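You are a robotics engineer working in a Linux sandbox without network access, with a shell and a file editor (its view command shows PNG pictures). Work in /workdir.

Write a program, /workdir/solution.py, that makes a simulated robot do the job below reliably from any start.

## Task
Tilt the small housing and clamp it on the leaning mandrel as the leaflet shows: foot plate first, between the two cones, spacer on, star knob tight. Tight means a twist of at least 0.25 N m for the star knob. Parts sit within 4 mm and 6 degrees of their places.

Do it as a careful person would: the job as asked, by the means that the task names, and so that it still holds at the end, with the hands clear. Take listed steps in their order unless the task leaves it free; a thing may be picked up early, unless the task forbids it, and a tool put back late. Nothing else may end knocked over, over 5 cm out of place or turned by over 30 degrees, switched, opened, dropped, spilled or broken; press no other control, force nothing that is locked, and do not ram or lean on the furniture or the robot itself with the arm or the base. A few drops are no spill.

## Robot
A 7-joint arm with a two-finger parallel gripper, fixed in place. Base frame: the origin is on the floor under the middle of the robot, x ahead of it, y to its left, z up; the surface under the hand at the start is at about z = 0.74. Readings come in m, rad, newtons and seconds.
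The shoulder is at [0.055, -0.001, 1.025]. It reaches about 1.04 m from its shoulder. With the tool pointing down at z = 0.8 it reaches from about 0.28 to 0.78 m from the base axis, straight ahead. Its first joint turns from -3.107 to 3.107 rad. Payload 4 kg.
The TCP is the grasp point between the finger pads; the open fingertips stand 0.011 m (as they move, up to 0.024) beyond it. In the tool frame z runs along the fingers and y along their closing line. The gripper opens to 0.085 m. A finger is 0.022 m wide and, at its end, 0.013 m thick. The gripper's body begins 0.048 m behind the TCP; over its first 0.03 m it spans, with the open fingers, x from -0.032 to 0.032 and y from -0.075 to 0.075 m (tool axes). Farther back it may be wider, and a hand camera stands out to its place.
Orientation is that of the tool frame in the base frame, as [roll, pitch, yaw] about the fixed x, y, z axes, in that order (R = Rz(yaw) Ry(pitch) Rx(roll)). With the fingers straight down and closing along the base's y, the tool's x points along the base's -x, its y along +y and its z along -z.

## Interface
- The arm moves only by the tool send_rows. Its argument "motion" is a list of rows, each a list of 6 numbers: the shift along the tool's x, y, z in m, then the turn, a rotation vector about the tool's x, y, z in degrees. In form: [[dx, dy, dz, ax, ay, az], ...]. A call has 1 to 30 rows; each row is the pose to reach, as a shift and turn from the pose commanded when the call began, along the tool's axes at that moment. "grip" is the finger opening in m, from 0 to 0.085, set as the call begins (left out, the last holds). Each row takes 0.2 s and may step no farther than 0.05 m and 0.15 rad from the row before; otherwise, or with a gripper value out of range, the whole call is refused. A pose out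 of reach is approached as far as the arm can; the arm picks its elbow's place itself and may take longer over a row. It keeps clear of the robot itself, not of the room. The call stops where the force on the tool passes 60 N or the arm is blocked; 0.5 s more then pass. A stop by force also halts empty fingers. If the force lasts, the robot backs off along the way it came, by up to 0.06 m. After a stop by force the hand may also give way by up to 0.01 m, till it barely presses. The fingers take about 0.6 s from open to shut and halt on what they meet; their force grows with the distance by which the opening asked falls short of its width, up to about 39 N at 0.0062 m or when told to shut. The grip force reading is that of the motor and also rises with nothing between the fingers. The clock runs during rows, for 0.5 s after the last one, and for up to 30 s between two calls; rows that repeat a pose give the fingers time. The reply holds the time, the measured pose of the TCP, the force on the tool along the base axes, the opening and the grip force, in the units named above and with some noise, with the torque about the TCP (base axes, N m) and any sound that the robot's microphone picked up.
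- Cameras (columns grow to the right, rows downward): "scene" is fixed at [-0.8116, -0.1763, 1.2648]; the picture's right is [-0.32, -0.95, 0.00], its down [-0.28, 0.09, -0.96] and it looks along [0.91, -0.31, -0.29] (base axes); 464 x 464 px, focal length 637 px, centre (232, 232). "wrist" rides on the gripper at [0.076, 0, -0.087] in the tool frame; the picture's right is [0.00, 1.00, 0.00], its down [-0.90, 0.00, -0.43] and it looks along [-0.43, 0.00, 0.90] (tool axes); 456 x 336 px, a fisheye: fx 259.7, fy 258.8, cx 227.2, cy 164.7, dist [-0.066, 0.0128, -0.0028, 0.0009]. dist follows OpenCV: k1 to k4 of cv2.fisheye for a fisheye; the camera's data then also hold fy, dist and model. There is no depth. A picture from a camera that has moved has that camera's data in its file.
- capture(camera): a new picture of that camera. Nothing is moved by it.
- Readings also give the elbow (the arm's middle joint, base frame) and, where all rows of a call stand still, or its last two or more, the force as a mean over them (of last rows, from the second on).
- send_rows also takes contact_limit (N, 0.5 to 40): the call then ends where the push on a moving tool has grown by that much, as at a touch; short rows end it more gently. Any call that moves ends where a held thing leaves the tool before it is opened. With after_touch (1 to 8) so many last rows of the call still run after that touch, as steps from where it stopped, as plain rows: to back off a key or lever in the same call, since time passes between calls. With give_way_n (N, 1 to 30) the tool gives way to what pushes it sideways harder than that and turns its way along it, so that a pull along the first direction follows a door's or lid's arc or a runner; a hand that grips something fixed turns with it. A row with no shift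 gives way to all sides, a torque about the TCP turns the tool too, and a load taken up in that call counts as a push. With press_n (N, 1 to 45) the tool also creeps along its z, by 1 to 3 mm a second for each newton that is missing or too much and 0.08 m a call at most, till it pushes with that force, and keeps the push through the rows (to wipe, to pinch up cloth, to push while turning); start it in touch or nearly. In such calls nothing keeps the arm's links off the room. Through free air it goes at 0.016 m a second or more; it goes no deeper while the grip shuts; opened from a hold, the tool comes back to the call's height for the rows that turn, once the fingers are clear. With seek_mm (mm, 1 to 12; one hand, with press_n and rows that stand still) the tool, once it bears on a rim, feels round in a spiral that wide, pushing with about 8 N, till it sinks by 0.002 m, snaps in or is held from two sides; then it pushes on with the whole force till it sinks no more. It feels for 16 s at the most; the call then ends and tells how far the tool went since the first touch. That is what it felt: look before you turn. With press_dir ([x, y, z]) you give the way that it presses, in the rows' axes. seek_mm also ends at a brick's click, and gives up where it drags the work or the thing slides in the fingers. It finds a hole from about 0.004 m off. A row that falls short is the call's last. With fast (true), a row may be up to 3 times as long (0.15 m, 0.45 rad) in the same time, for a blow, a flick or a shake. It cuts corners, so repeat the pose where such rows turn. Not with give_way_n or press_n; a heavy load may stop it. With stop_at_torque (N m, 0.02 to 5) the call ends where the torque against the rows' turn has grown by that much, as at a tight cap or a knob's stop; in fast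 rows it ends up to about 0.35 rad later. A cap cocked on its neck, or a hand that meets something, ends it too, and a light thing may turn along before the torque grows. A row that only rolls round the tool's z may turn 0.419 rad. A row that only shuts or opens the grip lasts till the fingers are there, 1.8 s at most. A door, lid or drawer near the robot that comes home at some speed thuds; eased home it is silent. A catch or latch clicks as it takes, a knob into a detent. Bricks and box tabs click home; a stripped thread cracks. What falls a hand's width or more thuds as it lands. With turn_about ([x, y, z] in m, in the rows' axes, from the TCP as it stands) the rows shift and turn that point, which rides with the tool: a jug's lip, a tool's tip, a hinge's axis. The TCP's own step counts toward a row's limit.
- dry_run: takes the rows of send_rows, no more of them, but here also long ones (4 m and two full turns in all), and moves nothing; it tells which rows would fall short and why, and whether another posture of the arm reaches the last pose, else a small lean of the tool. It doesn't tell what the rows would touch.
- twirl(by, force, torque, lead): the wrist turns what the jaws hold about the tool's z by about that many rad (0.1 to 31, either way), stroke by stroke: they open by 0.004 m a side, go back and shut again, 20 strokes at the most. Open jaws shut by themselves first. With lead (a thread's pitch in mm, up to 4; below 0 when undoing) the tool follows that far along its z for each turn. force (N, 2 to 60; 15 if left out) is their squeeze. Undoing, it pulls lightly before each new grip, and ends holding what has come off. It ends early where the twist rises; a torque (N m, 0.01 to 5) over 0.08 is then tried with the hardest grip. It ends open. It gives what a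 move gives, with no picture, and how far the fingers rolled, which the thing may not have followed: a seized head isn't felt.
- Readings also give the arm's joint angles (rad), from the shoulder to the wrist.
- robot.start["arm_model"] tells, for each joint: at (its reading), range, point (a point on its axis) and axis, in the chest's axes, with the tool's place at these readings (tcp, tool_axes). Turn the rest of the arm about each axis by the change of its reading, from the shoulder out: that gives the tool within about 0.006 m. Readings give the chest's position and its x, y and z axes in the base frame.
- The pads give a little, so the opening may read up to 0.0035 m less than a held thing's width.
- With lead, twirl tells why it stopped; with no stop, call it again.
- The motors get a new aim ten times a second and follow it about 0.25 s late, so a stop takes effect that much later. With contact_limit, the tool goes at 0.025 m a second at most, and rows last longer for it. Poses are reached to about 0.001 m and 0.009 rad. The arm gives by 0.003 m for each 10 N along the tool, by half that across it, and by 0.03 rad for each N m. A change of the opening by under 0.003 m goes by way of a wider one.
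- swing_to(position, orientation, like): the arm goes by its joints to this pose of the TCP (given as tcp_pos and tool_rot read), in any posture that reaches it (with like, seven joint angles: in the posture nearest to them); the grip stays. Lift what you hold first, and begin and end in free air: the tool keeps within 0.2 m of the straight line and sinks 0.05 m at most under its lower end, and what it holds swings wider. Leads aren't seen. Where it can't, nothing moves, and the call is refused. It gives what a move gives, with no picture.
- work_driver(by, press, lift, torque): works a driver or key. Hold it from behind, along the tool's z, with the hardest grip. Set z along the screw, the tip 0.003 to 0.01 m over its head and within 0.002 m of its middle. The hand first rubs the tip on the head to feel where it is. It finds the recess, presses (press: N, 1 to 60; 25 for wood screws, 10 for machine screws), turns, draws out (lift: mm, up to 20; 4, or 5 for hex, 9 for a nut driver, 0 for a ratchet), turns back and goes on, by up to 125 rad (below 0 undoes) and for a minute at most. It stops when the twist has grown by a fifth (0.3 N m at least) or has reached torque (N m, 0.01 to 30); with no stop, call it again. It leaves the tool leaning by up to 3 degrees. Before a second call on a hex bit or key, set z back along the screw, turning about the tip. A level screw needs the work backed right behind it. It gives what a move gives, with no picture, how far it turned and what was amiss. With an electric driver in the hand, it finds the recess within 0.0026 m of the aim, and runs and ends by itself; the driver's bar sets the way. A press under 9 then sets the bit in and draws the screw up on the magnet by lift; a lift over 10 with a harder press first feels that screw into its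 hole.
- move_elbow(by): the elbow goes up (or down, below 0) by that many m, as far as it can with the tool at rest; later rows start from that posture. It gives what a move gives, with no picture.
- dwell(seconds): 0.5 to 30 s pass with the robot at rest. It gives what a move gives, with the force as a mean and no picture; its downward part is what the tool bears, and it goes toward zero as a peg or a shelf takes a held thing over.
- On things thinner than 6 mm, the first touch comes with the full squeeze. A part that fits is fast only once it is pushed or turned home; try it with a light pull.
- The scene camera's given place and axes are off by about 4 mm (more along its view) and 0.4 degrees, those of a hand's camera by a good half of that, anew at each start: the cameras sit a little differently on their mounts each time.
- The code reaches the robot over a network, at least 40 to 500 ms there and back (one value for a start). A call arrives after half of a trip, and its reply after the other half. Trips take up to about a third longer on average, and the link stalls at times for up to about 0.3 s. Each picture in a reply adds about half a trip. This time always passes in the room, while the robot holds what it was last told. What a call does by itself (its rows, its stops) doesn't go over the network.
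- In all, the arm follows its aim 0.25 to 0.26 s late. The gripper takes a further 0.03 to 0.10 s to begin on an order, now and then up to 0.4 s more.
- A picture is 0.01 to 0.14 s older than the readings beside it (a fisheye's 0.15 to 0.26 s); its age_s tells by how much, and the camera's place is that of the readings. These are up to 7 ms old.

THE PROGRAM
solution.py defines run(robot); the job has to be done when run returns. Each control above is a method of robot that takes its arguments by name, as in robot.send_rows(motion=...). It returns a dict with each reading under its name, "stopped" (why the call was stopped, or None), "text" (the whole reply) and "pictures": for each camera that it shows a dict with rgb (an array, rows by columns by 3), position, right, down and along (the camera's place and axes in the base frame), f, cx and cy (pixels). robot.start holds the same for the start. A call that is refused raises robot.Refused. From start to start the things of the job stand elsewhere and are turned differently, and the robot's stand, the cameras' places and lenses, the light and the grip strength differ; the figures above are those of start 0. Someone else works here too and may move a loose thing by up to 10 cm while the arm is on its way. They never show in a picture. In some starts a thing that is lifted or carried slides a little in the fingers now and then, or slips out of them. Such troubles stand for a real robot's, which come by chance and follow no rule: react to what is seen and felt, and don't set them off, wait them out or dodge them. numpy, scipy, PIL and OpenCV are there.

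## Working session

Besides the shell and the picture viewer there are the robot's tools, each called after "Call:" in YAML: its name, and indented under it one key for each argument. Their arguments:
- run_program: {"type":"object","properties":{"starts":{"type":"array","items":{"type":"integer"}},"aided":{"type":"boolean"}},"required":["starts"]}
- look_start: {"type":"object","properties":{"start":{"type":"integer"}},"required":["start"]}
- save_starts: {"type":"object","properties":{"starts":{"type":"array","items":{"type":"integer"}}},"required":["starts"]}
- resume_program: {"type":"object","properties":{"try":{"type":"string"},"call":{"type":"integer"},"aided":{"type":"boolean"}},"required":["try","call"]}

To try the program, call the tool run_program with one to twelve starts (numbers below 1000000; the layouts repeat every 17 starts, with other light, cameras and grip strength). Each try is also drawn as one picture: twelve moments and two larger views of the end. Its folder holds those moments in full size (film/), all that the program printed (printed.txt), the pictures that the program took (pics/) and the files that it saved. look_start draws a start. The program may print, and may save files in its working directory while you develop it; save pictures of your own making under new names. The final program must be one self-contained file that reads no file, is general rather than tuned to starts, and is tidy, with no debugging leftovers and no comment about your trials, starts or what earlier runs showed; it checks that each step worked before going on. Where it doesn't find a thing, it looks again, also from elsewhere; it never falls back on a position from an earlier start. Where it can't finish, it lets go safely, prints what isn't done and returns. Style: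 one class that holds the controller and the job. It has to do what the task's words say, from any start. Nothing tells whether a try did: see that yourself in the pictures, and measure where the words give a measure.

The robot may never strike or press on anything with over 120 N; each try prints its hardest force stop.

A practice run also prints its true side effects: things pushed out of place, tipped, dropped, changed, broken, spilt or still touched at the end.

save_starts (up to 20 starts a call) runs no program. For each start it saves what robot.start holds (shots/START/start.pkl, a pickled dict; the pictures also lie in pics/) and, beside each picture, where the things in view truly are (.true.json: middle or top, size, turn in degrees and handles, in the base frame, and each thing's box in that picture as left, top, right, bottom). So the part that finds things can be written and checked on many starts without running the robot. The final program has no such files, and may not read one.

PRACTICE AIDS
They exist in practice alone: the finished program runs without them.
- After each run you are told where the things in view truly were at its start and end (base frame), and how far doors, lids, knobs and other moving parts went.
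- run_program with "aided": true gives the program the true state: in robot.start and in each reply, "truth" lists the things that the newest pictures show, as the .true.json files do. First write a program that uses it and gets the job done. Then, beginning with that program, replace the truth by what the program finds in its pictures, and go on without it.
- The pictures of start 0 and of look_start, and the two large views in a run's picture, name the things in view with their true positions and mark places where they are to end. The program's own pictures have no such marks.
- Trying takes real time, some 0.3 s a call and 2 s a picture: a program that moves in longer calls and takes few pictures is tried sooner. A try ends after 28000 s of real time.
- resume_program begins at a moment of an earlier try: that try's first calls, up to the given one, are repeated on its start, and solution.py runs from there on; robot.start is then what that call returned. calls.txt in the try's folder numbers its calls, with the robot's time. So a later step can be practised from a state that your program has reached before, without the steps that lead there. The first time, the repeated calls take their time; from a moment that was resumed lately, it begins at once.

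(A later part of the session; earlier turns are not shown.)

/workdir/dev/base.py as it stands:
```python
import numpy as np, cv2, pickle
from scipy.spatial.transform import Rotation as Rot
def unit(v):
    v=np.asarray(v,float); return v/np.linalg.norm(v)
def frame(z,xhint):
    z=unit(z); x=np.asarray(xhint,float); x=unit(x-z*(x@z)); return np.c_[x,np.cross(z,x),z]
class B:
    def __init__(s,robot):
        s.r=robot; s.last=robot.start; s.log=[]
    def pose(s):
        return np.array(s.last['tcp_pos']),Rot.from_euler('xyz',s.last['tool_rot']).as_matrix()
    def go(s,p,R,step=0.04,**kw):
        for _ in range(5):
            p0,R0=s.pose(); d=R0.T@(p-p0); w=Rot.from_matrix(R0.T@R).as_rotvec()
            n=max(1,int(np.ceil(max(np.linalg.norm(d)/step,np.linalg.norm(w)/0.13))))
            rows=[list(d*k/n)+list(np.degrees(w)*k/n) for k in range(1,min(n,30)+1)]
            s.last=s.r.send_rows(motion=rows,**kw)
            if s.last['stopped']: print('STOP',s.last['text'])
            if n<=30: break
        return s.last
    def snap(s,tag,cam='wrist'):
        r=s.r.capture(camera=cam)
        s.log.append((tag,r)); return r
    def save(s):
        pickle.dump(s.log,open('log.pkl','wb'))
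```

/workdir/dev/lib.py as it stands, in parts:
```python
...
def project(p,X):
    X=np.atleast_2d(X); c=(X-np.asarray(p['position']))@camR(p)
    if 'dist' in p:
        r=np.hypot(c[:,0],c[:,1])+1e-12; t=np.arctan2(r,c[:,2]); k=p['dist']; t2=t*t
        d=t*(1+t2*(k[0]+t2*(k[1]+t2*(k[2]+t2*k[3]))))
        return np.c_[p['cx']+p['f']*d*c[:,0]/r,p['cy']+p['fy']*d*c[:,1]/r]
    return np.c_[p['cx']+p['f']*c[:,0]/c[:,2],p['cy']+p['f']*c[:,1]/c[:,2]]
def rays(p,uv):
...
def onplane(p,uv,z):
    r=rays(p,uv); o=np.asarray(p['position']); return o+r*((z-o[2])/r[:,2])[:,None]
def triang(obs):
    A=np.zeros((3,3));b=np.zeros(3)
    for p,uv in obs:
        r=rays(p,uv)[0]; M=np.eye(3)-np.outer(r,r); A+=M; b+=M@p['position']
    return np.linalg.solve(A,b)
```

```bash
cd /workdir && ls runs/003_start2 runs/003_start2/*/; head -c 3500 runs/003_start2/printed.txt; cat runs/003_start2/calls.txt | head -8; cat runs/003_start2/pics/00[1-3]*.json | head -c 1500
```

```text
runs/003_start2:
calls.txt
film
film.png
log.pkl
pics
printed.txt
solution.py

runs/003_start2/film/:
00_0s.png
01_0s.png
02_6s.png
03_6s.png
04_12s.png
05_12s.png
06_18s.png
07_18s.png
08_22s.png
09_22s.png
10_22s.png
11_22s.png

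runs/003_start2/pics/:
000_scene.json
000_scene.png
000_wrist.json
000_wrist.png
002_wrist.json
002_wrist.png
004_wrist.json
004_wrist.png
006_wrist.json
006_wrist.png
009_wrist.json
009_wrist.png
013_wrist.json
013_wrist.png
018_wrist.json
018_wrist.png
021_wrist.json
021_wrist.png
023_wrist.json
023_wrist.png
025_wrist.json
025_wrist.png
027_scene.json
027_scene.png
dict_keys(['stopped', 'text', 'time', 'tcp_pos', 'tool_rot', 'contact_force', 'torque', 'opening', 'grip_force', 'joint angles', 'elbow', 'chest position', 'chest axes', 'truth', 'pictures', 'arm_model'])
{'at': [1.09554, 0.35291, 0.04206, 1.37794, -0.01466, 1.41092, 2.08811], 'range': [[-3.05433, 3.05433], [-2.19911, 2.19911], [-3.05433, 3.05433], [0.03491, 2.53073], [-3.05433, 3.05433], [-2.04204, 2.04204], [-3.05433, 3.05433]], 'point': [[0.06, 0.0, -0.1284], [0.0648, -0.0025, 0.0], [0.1037, 0.0593, 0.1974], [0.1314, 0.1271, 0.3947], [0.2276, 0.3091, 0.3615], [0.2791, 0.4001, 0.3446], [0.279, 0.4002, 0.1772]], 'axis': [[0.0, 0.0, 1.0], [-0.8892, 0.4575, 0.0], [-0.1581, -0.3073, -0.9384], [-0.8704, 0.4921, -0.0145], [-0.4879, -0.8583, 0.1591], [-0.8693, 0.4942, 0.0], [-0.0001, -0.0001, 1.0]], 'slides': [False, False, False, False, False, False, False], 'tcp': [0.279, 0.4002, 0.0351], 'tool_axes': [[-1.0, -0.0004, -0.0001], [-0.0004, 1.0, 0.0001], [0.0001, 0.0001, -1.0]]}
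[{'name': 'orange cone', 'centre': [0.301, 0.25, 0.776], 'size': [0.056, 0.056, 0.054], 'yaw': -37.0, 'tilt': 0, 'foot_top_z': [0.749, 0.803]}, {'name': 'small housing', 'centre': [0.181, 0.615, 0.795], 'size': [0.068, 0.068, 0.11], 'yaw': 125.0, 'tilt': 0, 'foot_top_z': [0.74, 0.85]}, {'name': 'white cone', 'centre': [0.367, 0.201, 0.766], 'size': [0.056, 0.056, 0.034], 'yaw': -37.0, 'tilt': 0, 'foot_top_z': [0.749, 0.783]}, {'name': 'brass spacer', 'centre': [0.438, 0.149, 0.757], 'size': [0.03, 0.03, 0.016], 'yaw': -37.0, 'tilt': 0, 'foot_top_z': [0.749, 0.765]}, {'name': 'star knob', 'centre': [0.551, 0.202, 0.754], 'size': [0.048, 0.046, 0.028], 'yaw': -133.0, 'tilt': 0, 'foot_top_z': [0.74, 0.768]}, {'name': 'peg board', 'centre': [0.369, 0.199, 0.757], 'size': [0.26, 0.09, 0.035], 'yaw': -37.0, 'tilt': 0, 'foot_top_z': [0.74, 0.775]}]
mandrel [0.3   0.42  1.047] time: 0.8
tcp_pos: [0.3019, 0.42, 1.0449]
tool_rot: [-3.14, 0.0, -3.141]
contact_force: [-0.5, -0.2, 0.0]
torque: [-0.01, 0.0, 0.01]
opening: 0.0856
grip_force: 0.1
joint angles: [1.072, 0.431, 0.042, 1.306, -0.017, 1.407, 2.112]
elbow: [0.1502, 0.1525, 1.4071]
joints allow a turn about the tool's z of: [5.934, -1.047]
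chest position: [-0.0005, -0.001, 1.0254]
chest axes: [[1.0, 0.0, 0.0], [0.0, 1.0, 0.0], [0.0, 0.0, 1.0]] []
dict_keys(['stopped', 'text', 'taken', 'truth', 'pictures'])
taken
mandrel [0.307 0.397 1.047] time: 2.4
tcp_pos: [0.3054, 0.3977, 1.0457]
tool_rot: [3.14, 0.001, -2.539]
contact_force: [0.8, -0.4, -0.5]
torque: [-0.02, 0.02, 0.0]
opening: 0.0856
grip_force: 0.0
joint angles: [0.948, 0.389, -0.101, 1.37, 0.038, 1.382, 2.697]
elbow: [0.1572, 0.1257, 1.4141]
joints allow a turn about the tool's z of: [6.283, -0.349]
chest position: [-0.0005, -0.001, 1.0254]
chest axes: [[1.0, 0.0, 0.0], [0.0, 1.0, 0.0], [0.0, 0.0, 1.0]] []
dict_keys(['stopped', 'text', 'taken', 'truth', 'pictures'])
taken
mandrel [0.325 0.382 1.047] time: 4.2
tcp_pos: [0.3244, 0.382, 1.0472]
tool_rot: [-3.141, 0.002, -1.947]
contact_force: [0.1, -0.3, 0.6]
torque: [0.01, -0.02, 0.01]
opening: 0.0856
grip_force: 0.0
joint angles: [0.461, 0.499, -0.829, 1.358, 0.365, 1.438, 3.063]
elbow: [0.2402, 0.08, 1.3962]
joints allow a turn about the tool's z of: [6.283, -0.524]
chest position: [-0.0005, -0.001, 1.0254]
chest axes: [[1.0, 0.0, 0.0], [0.0, 1.0, 0.0], [0.0, 0.0, 1.0]] []
dict_keys(['stopped', 'text', 'taken', 'truth', 'pictures'])
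taken
mandrel [0.322 0.414 1.002] time: 6.3
tcp_pos: [0.3236, 0.4169, 1.0022]
tool_ro1 0.8 s send_rows
2 0.8 s capture
3 2.4 s send_rows
4 2.5 s capture
5 4.2 s send_rows
6 4.3 s capture
7 6.3 s send_rows
8 6.4 s capture
{"position": [0.2263, 0.4208, 1.1326], "right": [-0.0018, 1.0, -0.0027], "down": [0.9027, 0.0028, 0.4301], "along": [0.4301, -0.0016, -0.9027], "f": 259.7, "cx": 227.2, "cy": 164.7, "fy": 258.8, "dist": [-0.066, 0.0128, -0.0028, 0.0009], "model": "fisheye", "age_s": 0.201}
```

View /workdir/runs/003_start2/film.png

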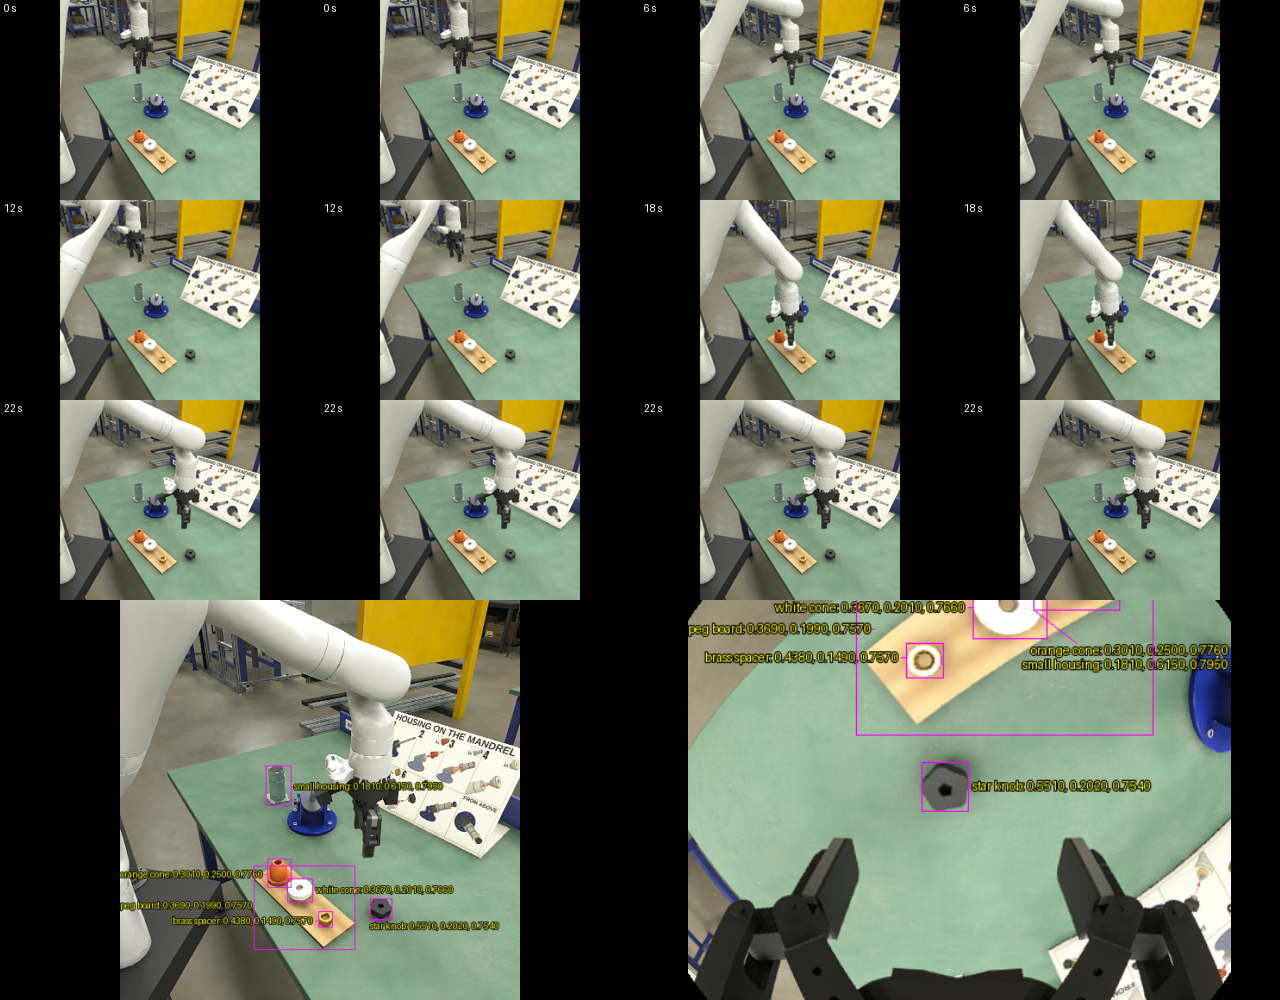

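```bash
cd /workdir && cat > dev/mont.py <<'EOF'
import sys,cv2,numpy as np
# usage: mont.py out cols scale files...
out,cols,sc=sys.argv[1],int(sys.argv[2]),float(sys.argv[3]); L=[]
for f in sys.argv[4:]:
    a=cv2.imread(f); a=cv2.resize(a,None,fx=sc,fy=sc,interpolation=cv2.INTER_CUBIC if sc>=1 else cv2.INTER_AREA)
    cv2.putText(a,f.split('/')[-1][:-4],(3,14),0,0.45,(0,0,255),1); L.append(a)
h=max(a.shape[0] for a in L); w=max(a.shape[1] for a in L)
L=[np.pad(a,((0,h-a.shape[0]),(0,w-a.shape[1]),(0,0))) for a in L]
while len(L)%cols: L.append(L[0]*0)
cv2.imwrite(out,np.vstack([np.hstack(L[i:i+cols]) for i in range(0,len(L),cols)]))
EOF
P=runs/003_start2/pics; python3 dev/mont.py dev/a.png 2 1.7 $P/002_wrist.png $P/009_wrist.png $P/006_wrist.png $P/013_wrist.png;  python3 dev/mont.py dev/b.png 2 1.7 $P/018_wrist.png $P/021_wrist.png $P/023_wrist.png $P/025_wrist.png
```

```text
(no output)
```

View /workdir/dev/a.png

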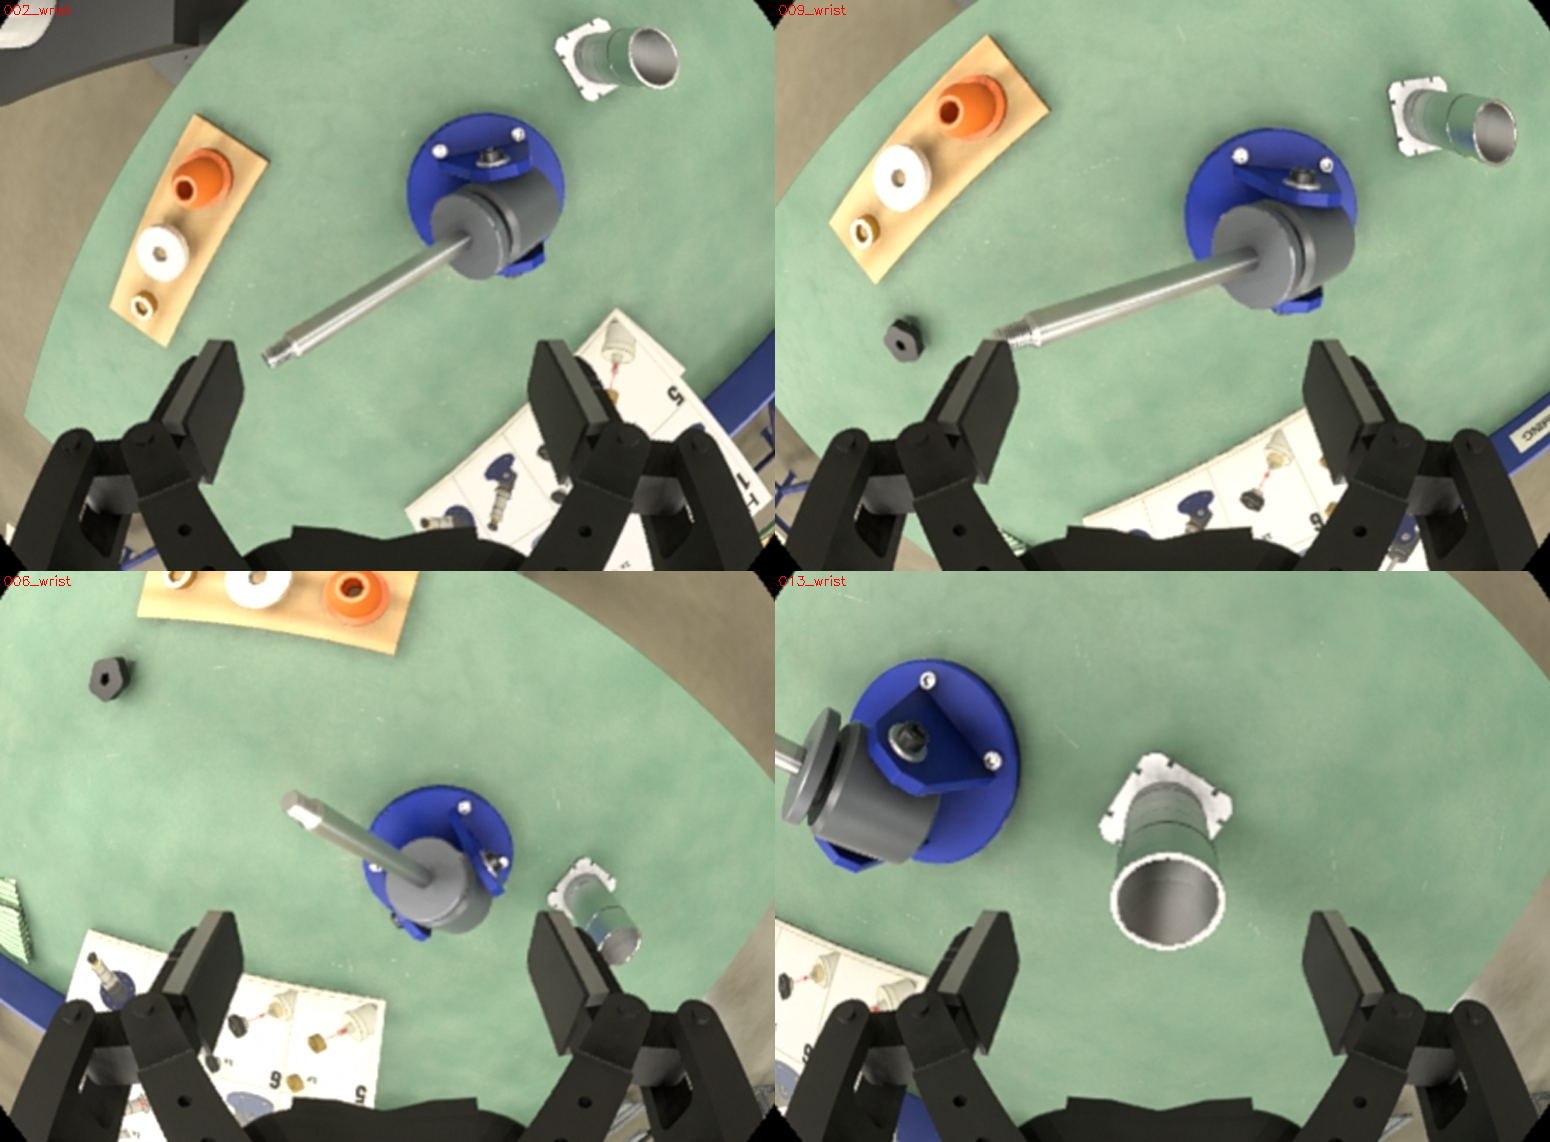

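View /workdir/dev/b.png

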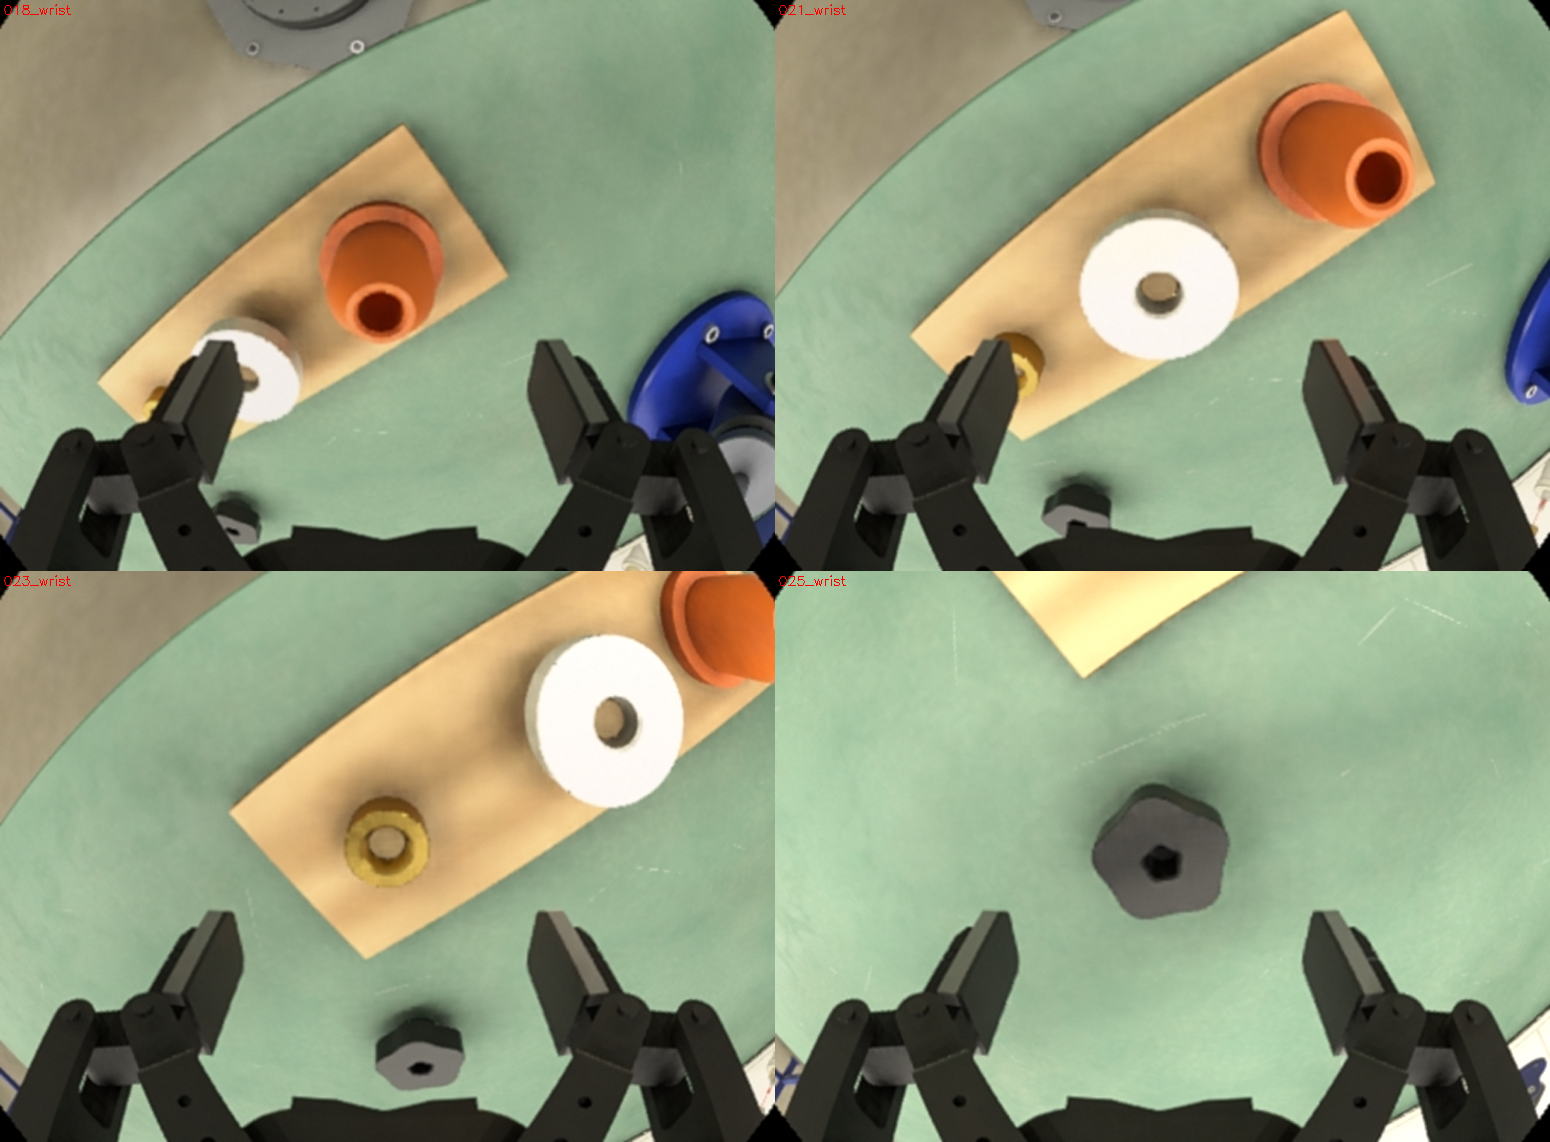

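```bash
cd /workdir/dev && python3 -c "
from lib import *
d=pickle.load(open('../shots/2/start.pkl','rb'))['pictures']
s,w=d['scene'],d['wrist']
print(onplane(s,[[1206-928,231],[1346-928,298]],0.74))
A,B=onplane(s,[[1206-928,231],[1346-928,298]],0.74)
# top-left corner: lies in plane through A perpendicular to AB
r=rays(s,[1248-928,129])[0];n=unit(B-A);o=s['position'];print(o+r*((A-o)@n)/(r@n))
"
cd ..; cat dev/base.py > solution.py; cat >> solution.py <<'EOF'
def run(robot):
    b=B(robot)
    b.log.append(('start',robot.start))
    T={t['name']:np.array(t['centre']) for t in robot.start['truth']}
    def down(yaw): return frame([0,0,-1],[np.cos(yaw),np.sin(yaw),0])
    def view(tag,X,head,tilt,dist,low=False,aim=(-0.43,0,0.9)):
        h=np.array([np.cos(head),np.sin(head),0]); z=h*np.sin(tilt)+np.array([0,0,-np.cos(tilt)])
        R=frame(z,(-1 if low else 1)*(h*np.cos(tilt)+np.array([0,0,np.sin(tilt)])))
        along=R@unit(aim); cam=np.array(X)-along*dist; p=cam-R@np.array([0.076,0,-0.087])
        p0,R0=b.pose(); b.go(np.array([p0[0],p0[1],1.08]),R0)
        try:
            b.last=robot.swing_to(position=[p[0],p[1],1.08],orientation=list(Rot.from_matrix(R).as_euler('xyz')))
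        except robot.Refused as e:
            print(tag,'refused',e); return
        r=b.go(p,R); b.last=robot.dwell(seconds=0.5); print(tag,p.round(3),b.last['tcp_pos'],b.last['joint angles'])
        b.log.append(('pose',b.last)); r=b.snap(tag)
        return p,R
    d=np.radians
    view('white',T['white cone']+[0,0,0.005],d(-127),d(42),0.17,True)
    b.snap('scene','scene')
    view('orange',T['orange cone']+[0,0,0.005],d(-150),d(42),0.17,True)
    view('brass',T['brass spacer']+[0,0,0.01],d(-150),d(42),0.17,True)
    view('knob',np.array([0.551,0.202,0.765]),d(90),d(42),0.17,True)
    view('housing',T['small housing']+[0,0,0.01],d(60),d(40),0.2,True)
    view('mandrel',[0.345,0.405,0.90],d(15),d(30),0.2,True)
    view('mandrel',[0.345,0.405,0.90],d(-165),d(20),0.2,True)
    view('mandrel',[0.35,0.39,0.91],d(105),d(50),0.2,False)
    b.snap('scene','scene')
    view('leaf',[0.62,0.50,0.83],d(25),d(25),0.19,True)
    view('leaf',[0.55,0.63,0.88],d(25),d(25),0.19,True)
    b.save()
EOF
```

```text
[[0.43757321 0.65072488 0.74      ]
 [0.78509601 0.43990577 0.74      ]]
[0.51942318 0.7856497  0.99595302]
```

```bash
cd /workdir; python3 - <<'EOF'
s=open('solution.py').read()
s=s.replace("view('leaf',[0.62,0.50,0.83],d(25),d(25),0.19,True)","view('leaf',[0.715,0.53,0.83],d(58),d(30),0.19,True)")
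s=s.replace("view('leaf',[0.55,0.63,0.88],d(25),d(25),0.19,True)","view('leaf',[0.68,0.66,0.93],d(58),d(30),0.19,True)")
open('solution.py','w').write(s)
EOF
```

```text
(no output)
```

Call:
run_program:
  starts: [2]
  aided: true

```text
start 2: the program ran to its end; ended at 84 s after 40 calls; force stops 0; side effects: none; picture: runs/004_start2/film.png
truly, at the start (base frame, m): orange cone middle [0.301, 0.25, 0.776], turned -37.0 degrees; small housing middle [0.181, 0.615, 0.795], turned 125.0 degrees; white cone middle [0.367, 0.201, 0.766], turned -37.0 degrees; brass spacer middle [0.438, 0.149, 0.757], turned -37.0 degrees; star knob middle [0.551, 0.202, 0.754], turned -133.0 degrees; peg board middle [0.369, 0.199, 0.757], turned -37.0 degrees
truly, at the end (base frame, m): orange cone middle [0.301, 0.25, 0.776], turned -37.0 degrees; small housing middle [0.181, 0.615, 0.795], turned 125.0 degrees; white cone middle [0.367, 0.201, 0.766], turned -37.0 degrees; brass spacer middle [0.438, 0.149, 0.757], turned -37.0 degrees; star knob middle [0.551, 0.202, 0.754], turned -133.0 degrees; leaflet middle [0.673, 0.643, 0.873], turned -33.0 degrees
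white refused it found no way there; nothing moved
orange refused it found no way there; nothing moved
brass refused it found no way there; nothing moved
knob [0.551 0.16  0.816] [0.5492, 0.1607, 0.8144] [-0.054, 0.85, 0.072, 1.691, -0.997, 1.005, -0.728]
housing [0.147 0.556 0.87 ] [0.1483, 0.5558, 0.8698] [1.515, 0.572, -0.113, 2.049, -1.325, -0.41, -2.255]
mandrel [0.291 0.391 0.976] [0.2931, 0.3878, 0.9765] [1.068, 0.276, -0.335, 1.95, -2.356, -0.85, -1.621]
mandrel [0.385 0.416 0.984] [0.3855, 0.417, 0.9838] [0.527, 0.922, -0.798, 0.871, -2.8, -1.763, 2.276]
mandrel [0.367 0.327 0.978] [0.3664, 0.3282, 0.9758] [-0.452, 0.698, -1.082, 1.96, -0.415, 0.656, 1.691]
leaf [0.69 0.49 0.9 ] [0.6882, 0.49, 0.9013] [0.791, 1.026, 0.59, 0.878, -0.897, 0.965, -2.307]
leaf refused it found no way there; nothing moved
```

```bash
cd /workdir; ls runs/004_start2/pics/*.png; P=runs/004_start2/pics; F=($(ls $P/*wrist.png | tail -n +2)); python3 dev/mont.py dev/a.png 2 1.7 ${F[@]}; F=($(ls $P/*scene.png | tail -n 1)); python3 dev/mont.py dev/b.png 2 2 ${F[@]}
```

```text
runs/004_start2/pics/000_scene.png
runs/004_start2/pics/000_wrist.png
runs/004_start2/pics/003_scene.png
runs/004_start2/pics/013_wrist.png
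runs/004_start2/pics/020_wrist.png
runs/004_start2/pics/026_wrist.png
runs/004_start2/pics/033_wrist.png
runs/004_start2/pics/039_wrist.png
runs/004_start2/pics/040_scene.png
runs/004_start2/pics/046_wrist.png
```

View /workdir/dev/a.png

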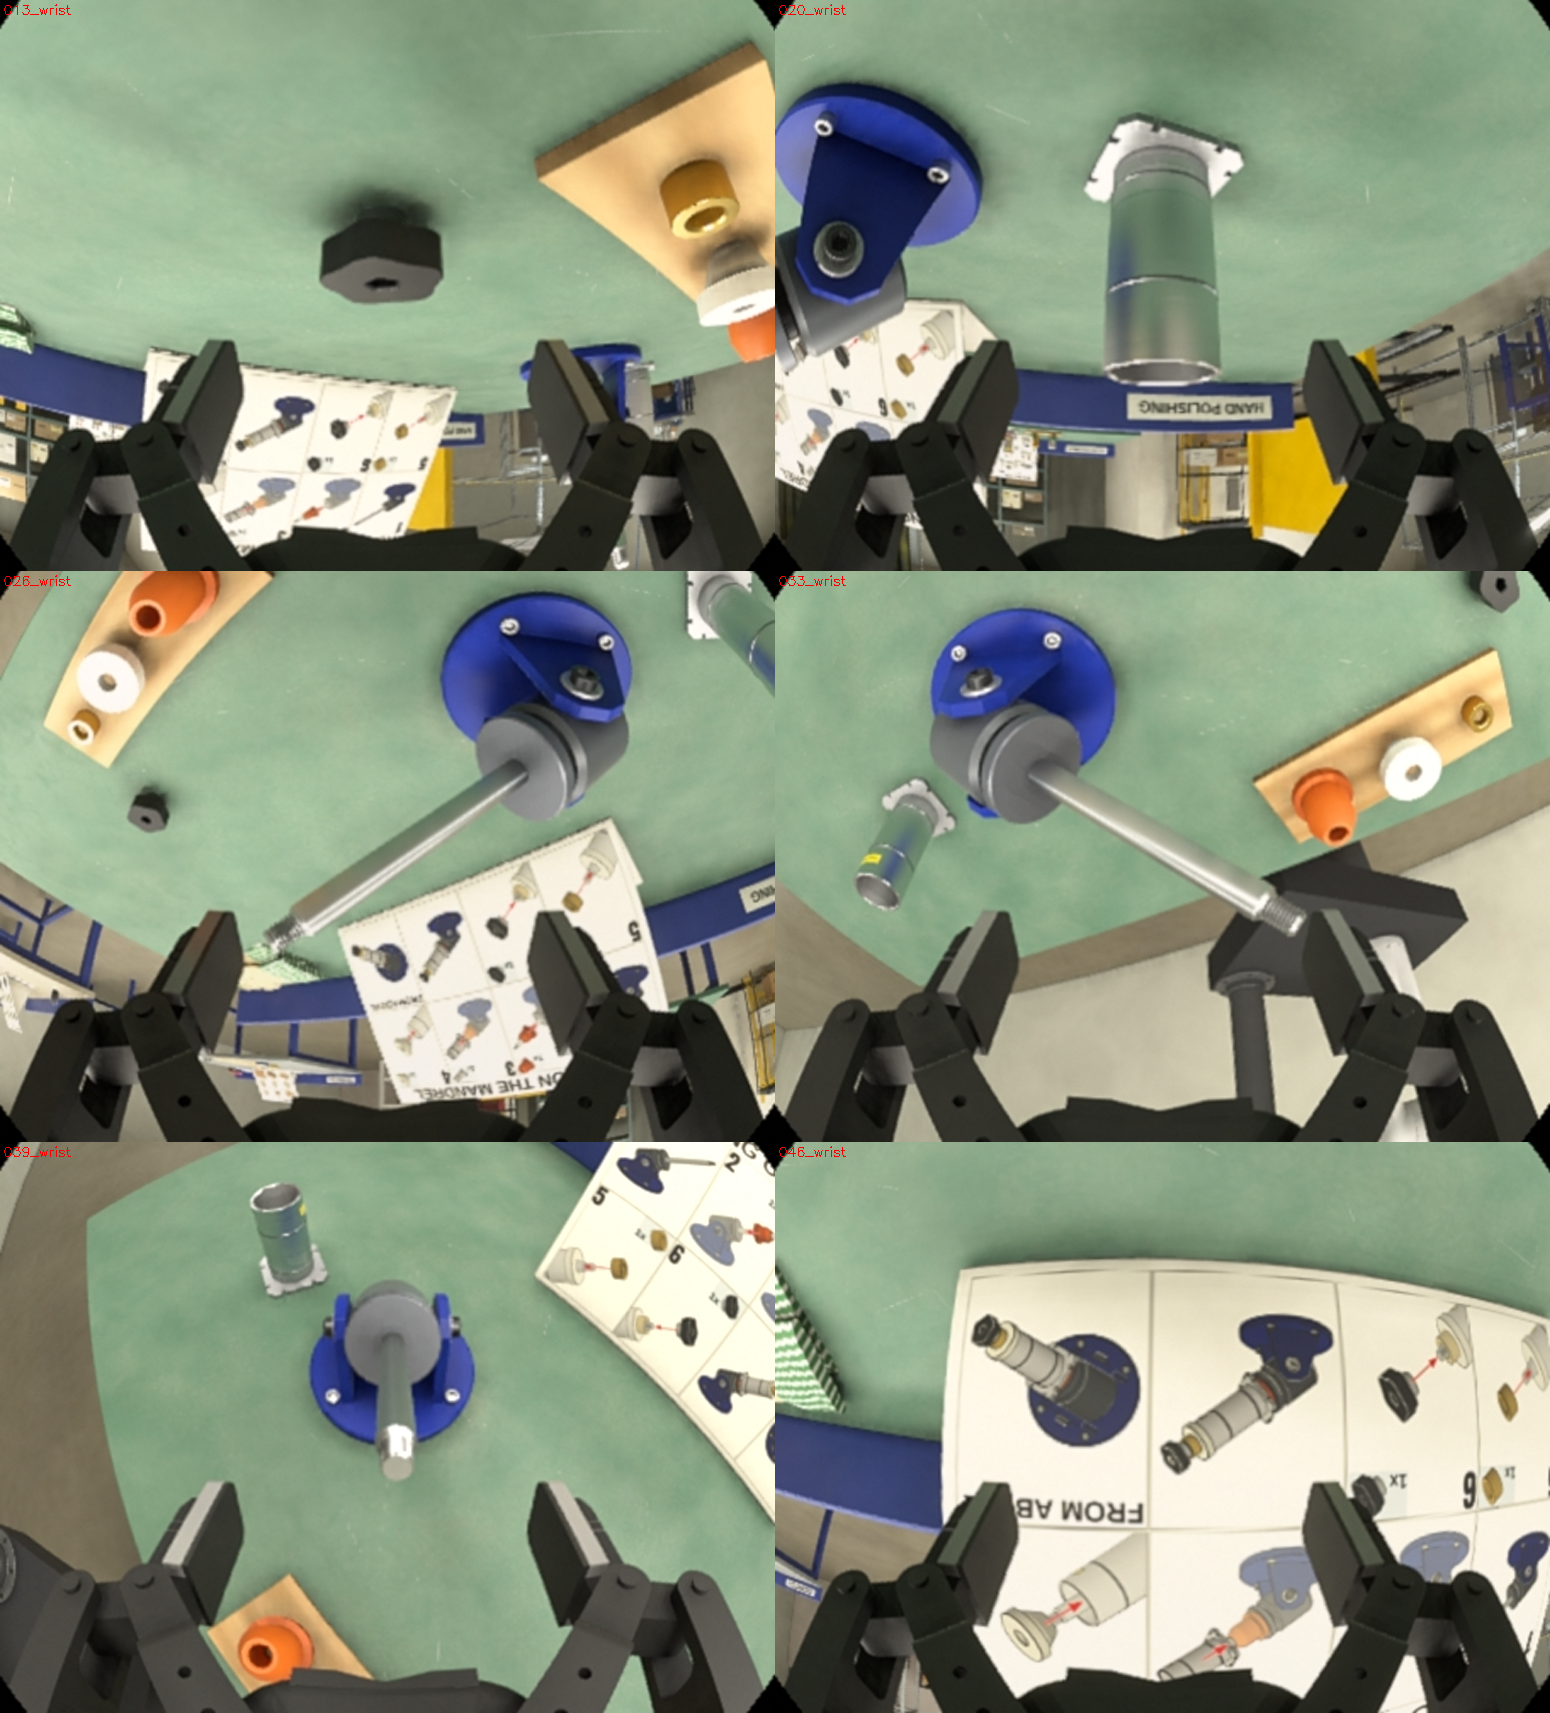

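```bash
cd /workdir; python3 - <<'EOF'
import cv2,numpy as np
a=cv2.imread('runs/004_start2/pics/046_wrist.png')[90:215,105:335][::-1,::-1]
cv2.imwrite('dev/a.png',cv2.resize(a,None,fx=5,fy=5,interpolation=cv2.INTER_LANCZOS4))
EOF
cat > dev/met.py <<'EOF'
from lib import *
import sys
def load(run):
    L=pickle.load(open(f'/workdir/runs/{run}/log.pkl','rb'))
    return [(t,r['pictures']['wrist']) for t,r in L if r.get('pictures') and 'wrist' in r['pictures']]
def basis(a):
    u=unit(np.cross(a,[0.13,0.21,1.0]) if abs(a[2])<0.9 else np.cross(a,[1,0,0])); return u,np.cross(a,u)
def overlay(p,o,a,prof,box=None,sc=5,pad=10):
    o=np.array(o,float);a=unit(a);u,v=basis(a);t=np.linspace(0,2*np.pi,48)
    C=[project(p,o+a*h*1e-3+r*1e-3*(np.outer(np.cos(t),u)+np.outer(np.sin(t),v))) for r,h in prof]
    A=np.vstack(C); x0,y0=np.maximum(A.min(0)-pad,0).astype(int); x1,y1=(A.max(0)+pad).astype(int)
    im=cv2.resize(np.ascontiguousarray(p['rgb'][y0:y1,x0:x1,::-1]),None,fx=sc,fy=sc,interpolation=cv2.INTER_CUBIC)
    for c in C:
        for q in c: cv2.circle(im,tuple(np.round((q-[x0,y0]+0.5)*sc-0.5).astype(int)),1,(255,0,255),-1)
    return im
def tile(L,out,W=1500):
    rows=[];cur=[];w=0
    for a in L:
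        if w+a.shape[1]>W and cur: rows.append(cur);cur=[];w=0
        cur.append(a);w+=a.shape[1]
    rows.append(cur);R=[]
    for r in rows:
        h=max(a.shape[0] for a in r); m=np.hstack([np.pad(a,((0,h-a.shape[0]),(0,0),(0,0))) for a in r]); R.append(m)
    w=max(m.shape[1] for m in R)
    cv2.imwrite(out,np.vstack([np.pad(m,((0,0),(0,w-m.shape[1]),(0,0))) for m in R]))
EOF
cd dev; python3 - <<'EOF'
from met import *
A=load('003_start2');Bb=load('004_start2')
print([t for t,_ in A],[t for t,_ in Bb])
# hand-picked points (1.7x montage coordinates)
def q(x,y): return [(x+.5)/1.7-.5,(y+.5)/1.7-.5]
tip=triang([(Bb[3][1],q(268,945-571)),(Bb[4][1],q(1299-775,926-571)),(Bb[5][1],q(398,1466-1142)),(A[1][1],q(267,361)),(A[3][1],q(291,800-571))])
root=triang([(Bb[3][1],q(520,769-571)),(Bb[4][1],q(1038-775,770-571)),(Bb[5][1],q(393,1346-1142)),(A[1][1],q(463,239))])
print(tip,root,np.linalg.norm(tip-root),np.degrees(np.arcsin(unit(tip-root)[2])))
a=unit(tip-root)
L=[overlay(p,root,a,[(33,0),(33,-8),(8,0),(8,60),(8,150),(6,165)],sc=3) for p in (Bb[3][1],Bb[4][1],Bb[5][1],A[1][1])]
tile(L,'b.png')
EOF
```

```text
['start', 'mandrel', 'mandrel', 'mandrel', 'mandrel', 'housing', 'orange', 'white', 'brass', 'knob'] ['start', 'knob', 'housing', 'mandrel', 'mandrel', 'mandrel', 'leaf']
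[0.36350814 0.35652662 0.94627415] [0.33230404 0.47608484 0.84025787] 0.16281067244893935 40.62933925053658
```

View /workdir/dev/a.png

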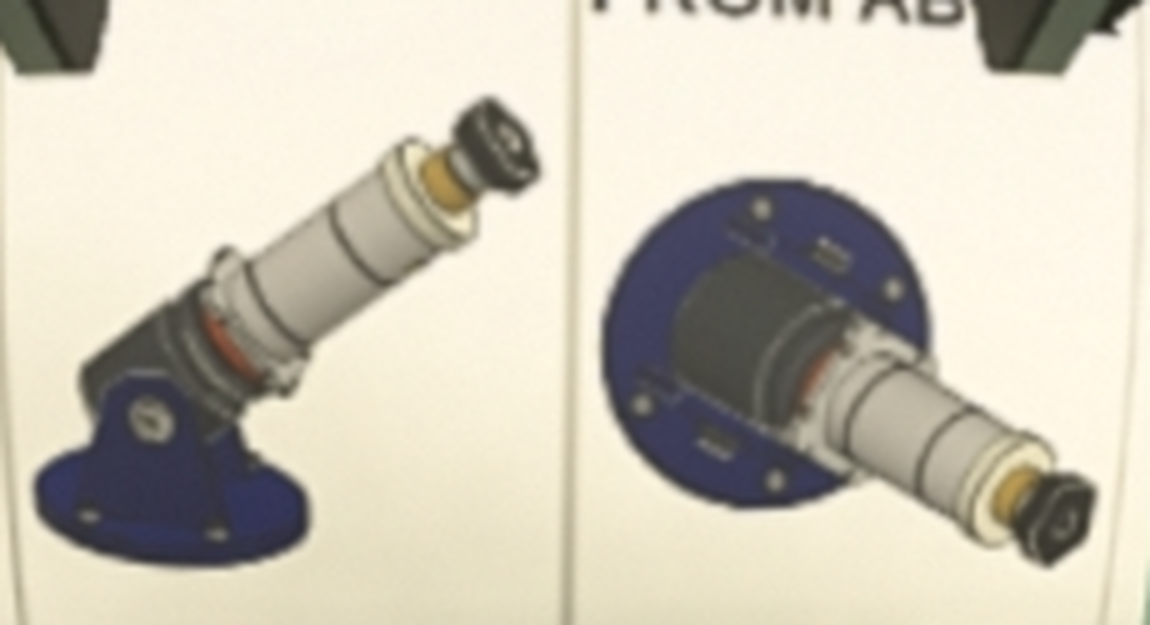

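View /workdir/dev/b.png

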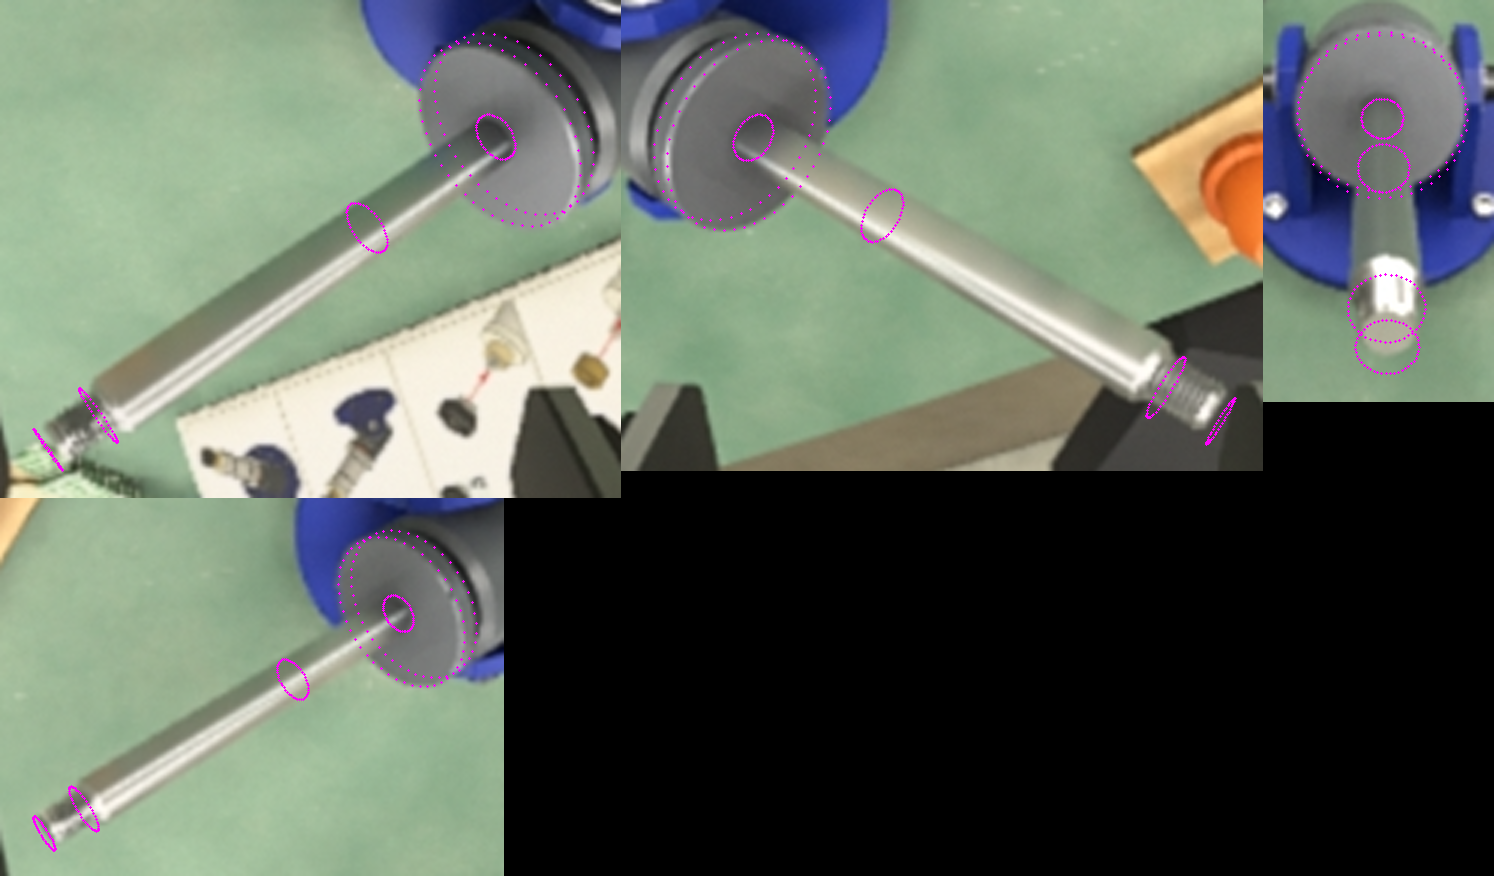

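```bash
cd /workdir/dev; python3 - <<'EOF'
from met import *
A=load('003_start2');Bb=load('004_start2')
def q(x,y): return [(x+.5)/1.7-.5,(y+.5)/1.7-.5]
root=np.array([0.3323,0.4761,0.8403]);a=unit(np.array([0.3635,0.3565,0.9463])-root)
h=unit([a[0],a[1],0]);s=np.cross([0,0,1],h);F=np.array([h,s,[0,0,1]])
# bolts
b1=triang([(Bb[3][1],q(509,626-571)),(Bb[5][1],q(333,1395-1142)),(A[1][1],q(440,151)),(A[4][1],q(1241-775,156))])
b2=triang([(Bb[3][1],q(606,642-571)),(A[1][1],q(518,133)),(A[4][1],q(1326-775,165)),(Bb[2][1],q(938-775,175))])
b3=triang([(Bb[4][1],q(1052-775,640-571)),(Bb[5][1],q(452,1395-1142)),(A[3][1],q(464,807-571))])
b4=triang([(Bb[4][1],q(958-775,653-571)),(A[3][1],q(503,861-571))])
c=(b1+b2+b3+b4)/4
for b in (b1,b2,b3,b4): print((F@(b-c)*1e3).round(1),b[2])
print('c',c,'root',(F@(root-[c[0],c[1],0.74])*1e3).round(1))
o=[c[0],c[1],0.74]
L=[overlay(p,o,[0,0,1],[(65,0),(65,10)],sc=3) for p in (Bb[3][1],Bb[5][1])]
T=dict(o=[0.301,0.25,0.749],w=[0.367,0.201,0.749],b=[0.438,0.149,0.749],k=[0.551,0.202,0.74],h=[0.181,0.615,0.74])
Z=[0,0,1]
L+=[overlay(p,T['o'],Z,[(28,0),(28,8),(21.5,8),(21.5,25),(13,54),(8.7,54)],sc=4) for p in (A[6][1],A[7][1])]
L+=[overlay(p,T['w'],Z,[(13,0),(22,22),(28,22),(28,34),(8.7,34)],sc=5) for p in (A[7][1],Bb[1][1])]
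L+=[overlay(p,T['b'],Z,[(15,0),(15,16),(8.7,16)],sc=5) for p in (A[8][1],Bb[1][1])]
L+=[overlay(p,T['k'],Z,[(13,0),(24,14),(24,28),(6,28)],sc=4) for p in (A[9][1],Bb[1][1])]
L+=[overlay(p,T['h'],Z,[(34,3),(25,20),(25,70),(25,110),(22,110)],sc=3) for p in (A[5][1],Bb[2][1])]
tile(L,'b.png')
EOF
```

```text
[ 80.6 -19.6  89. ] 0.7602754526502767
[ 10.  -20.3  87.4] 0.7586814839531584
[55.3 45.7 22.4] 0.6936612821982432
[-145.9   -5.9 -198.7] 0.4725483425585694
c [0.28081975 0.54867222 0.67129164] root [ 83.2  31.5 100.3]
```

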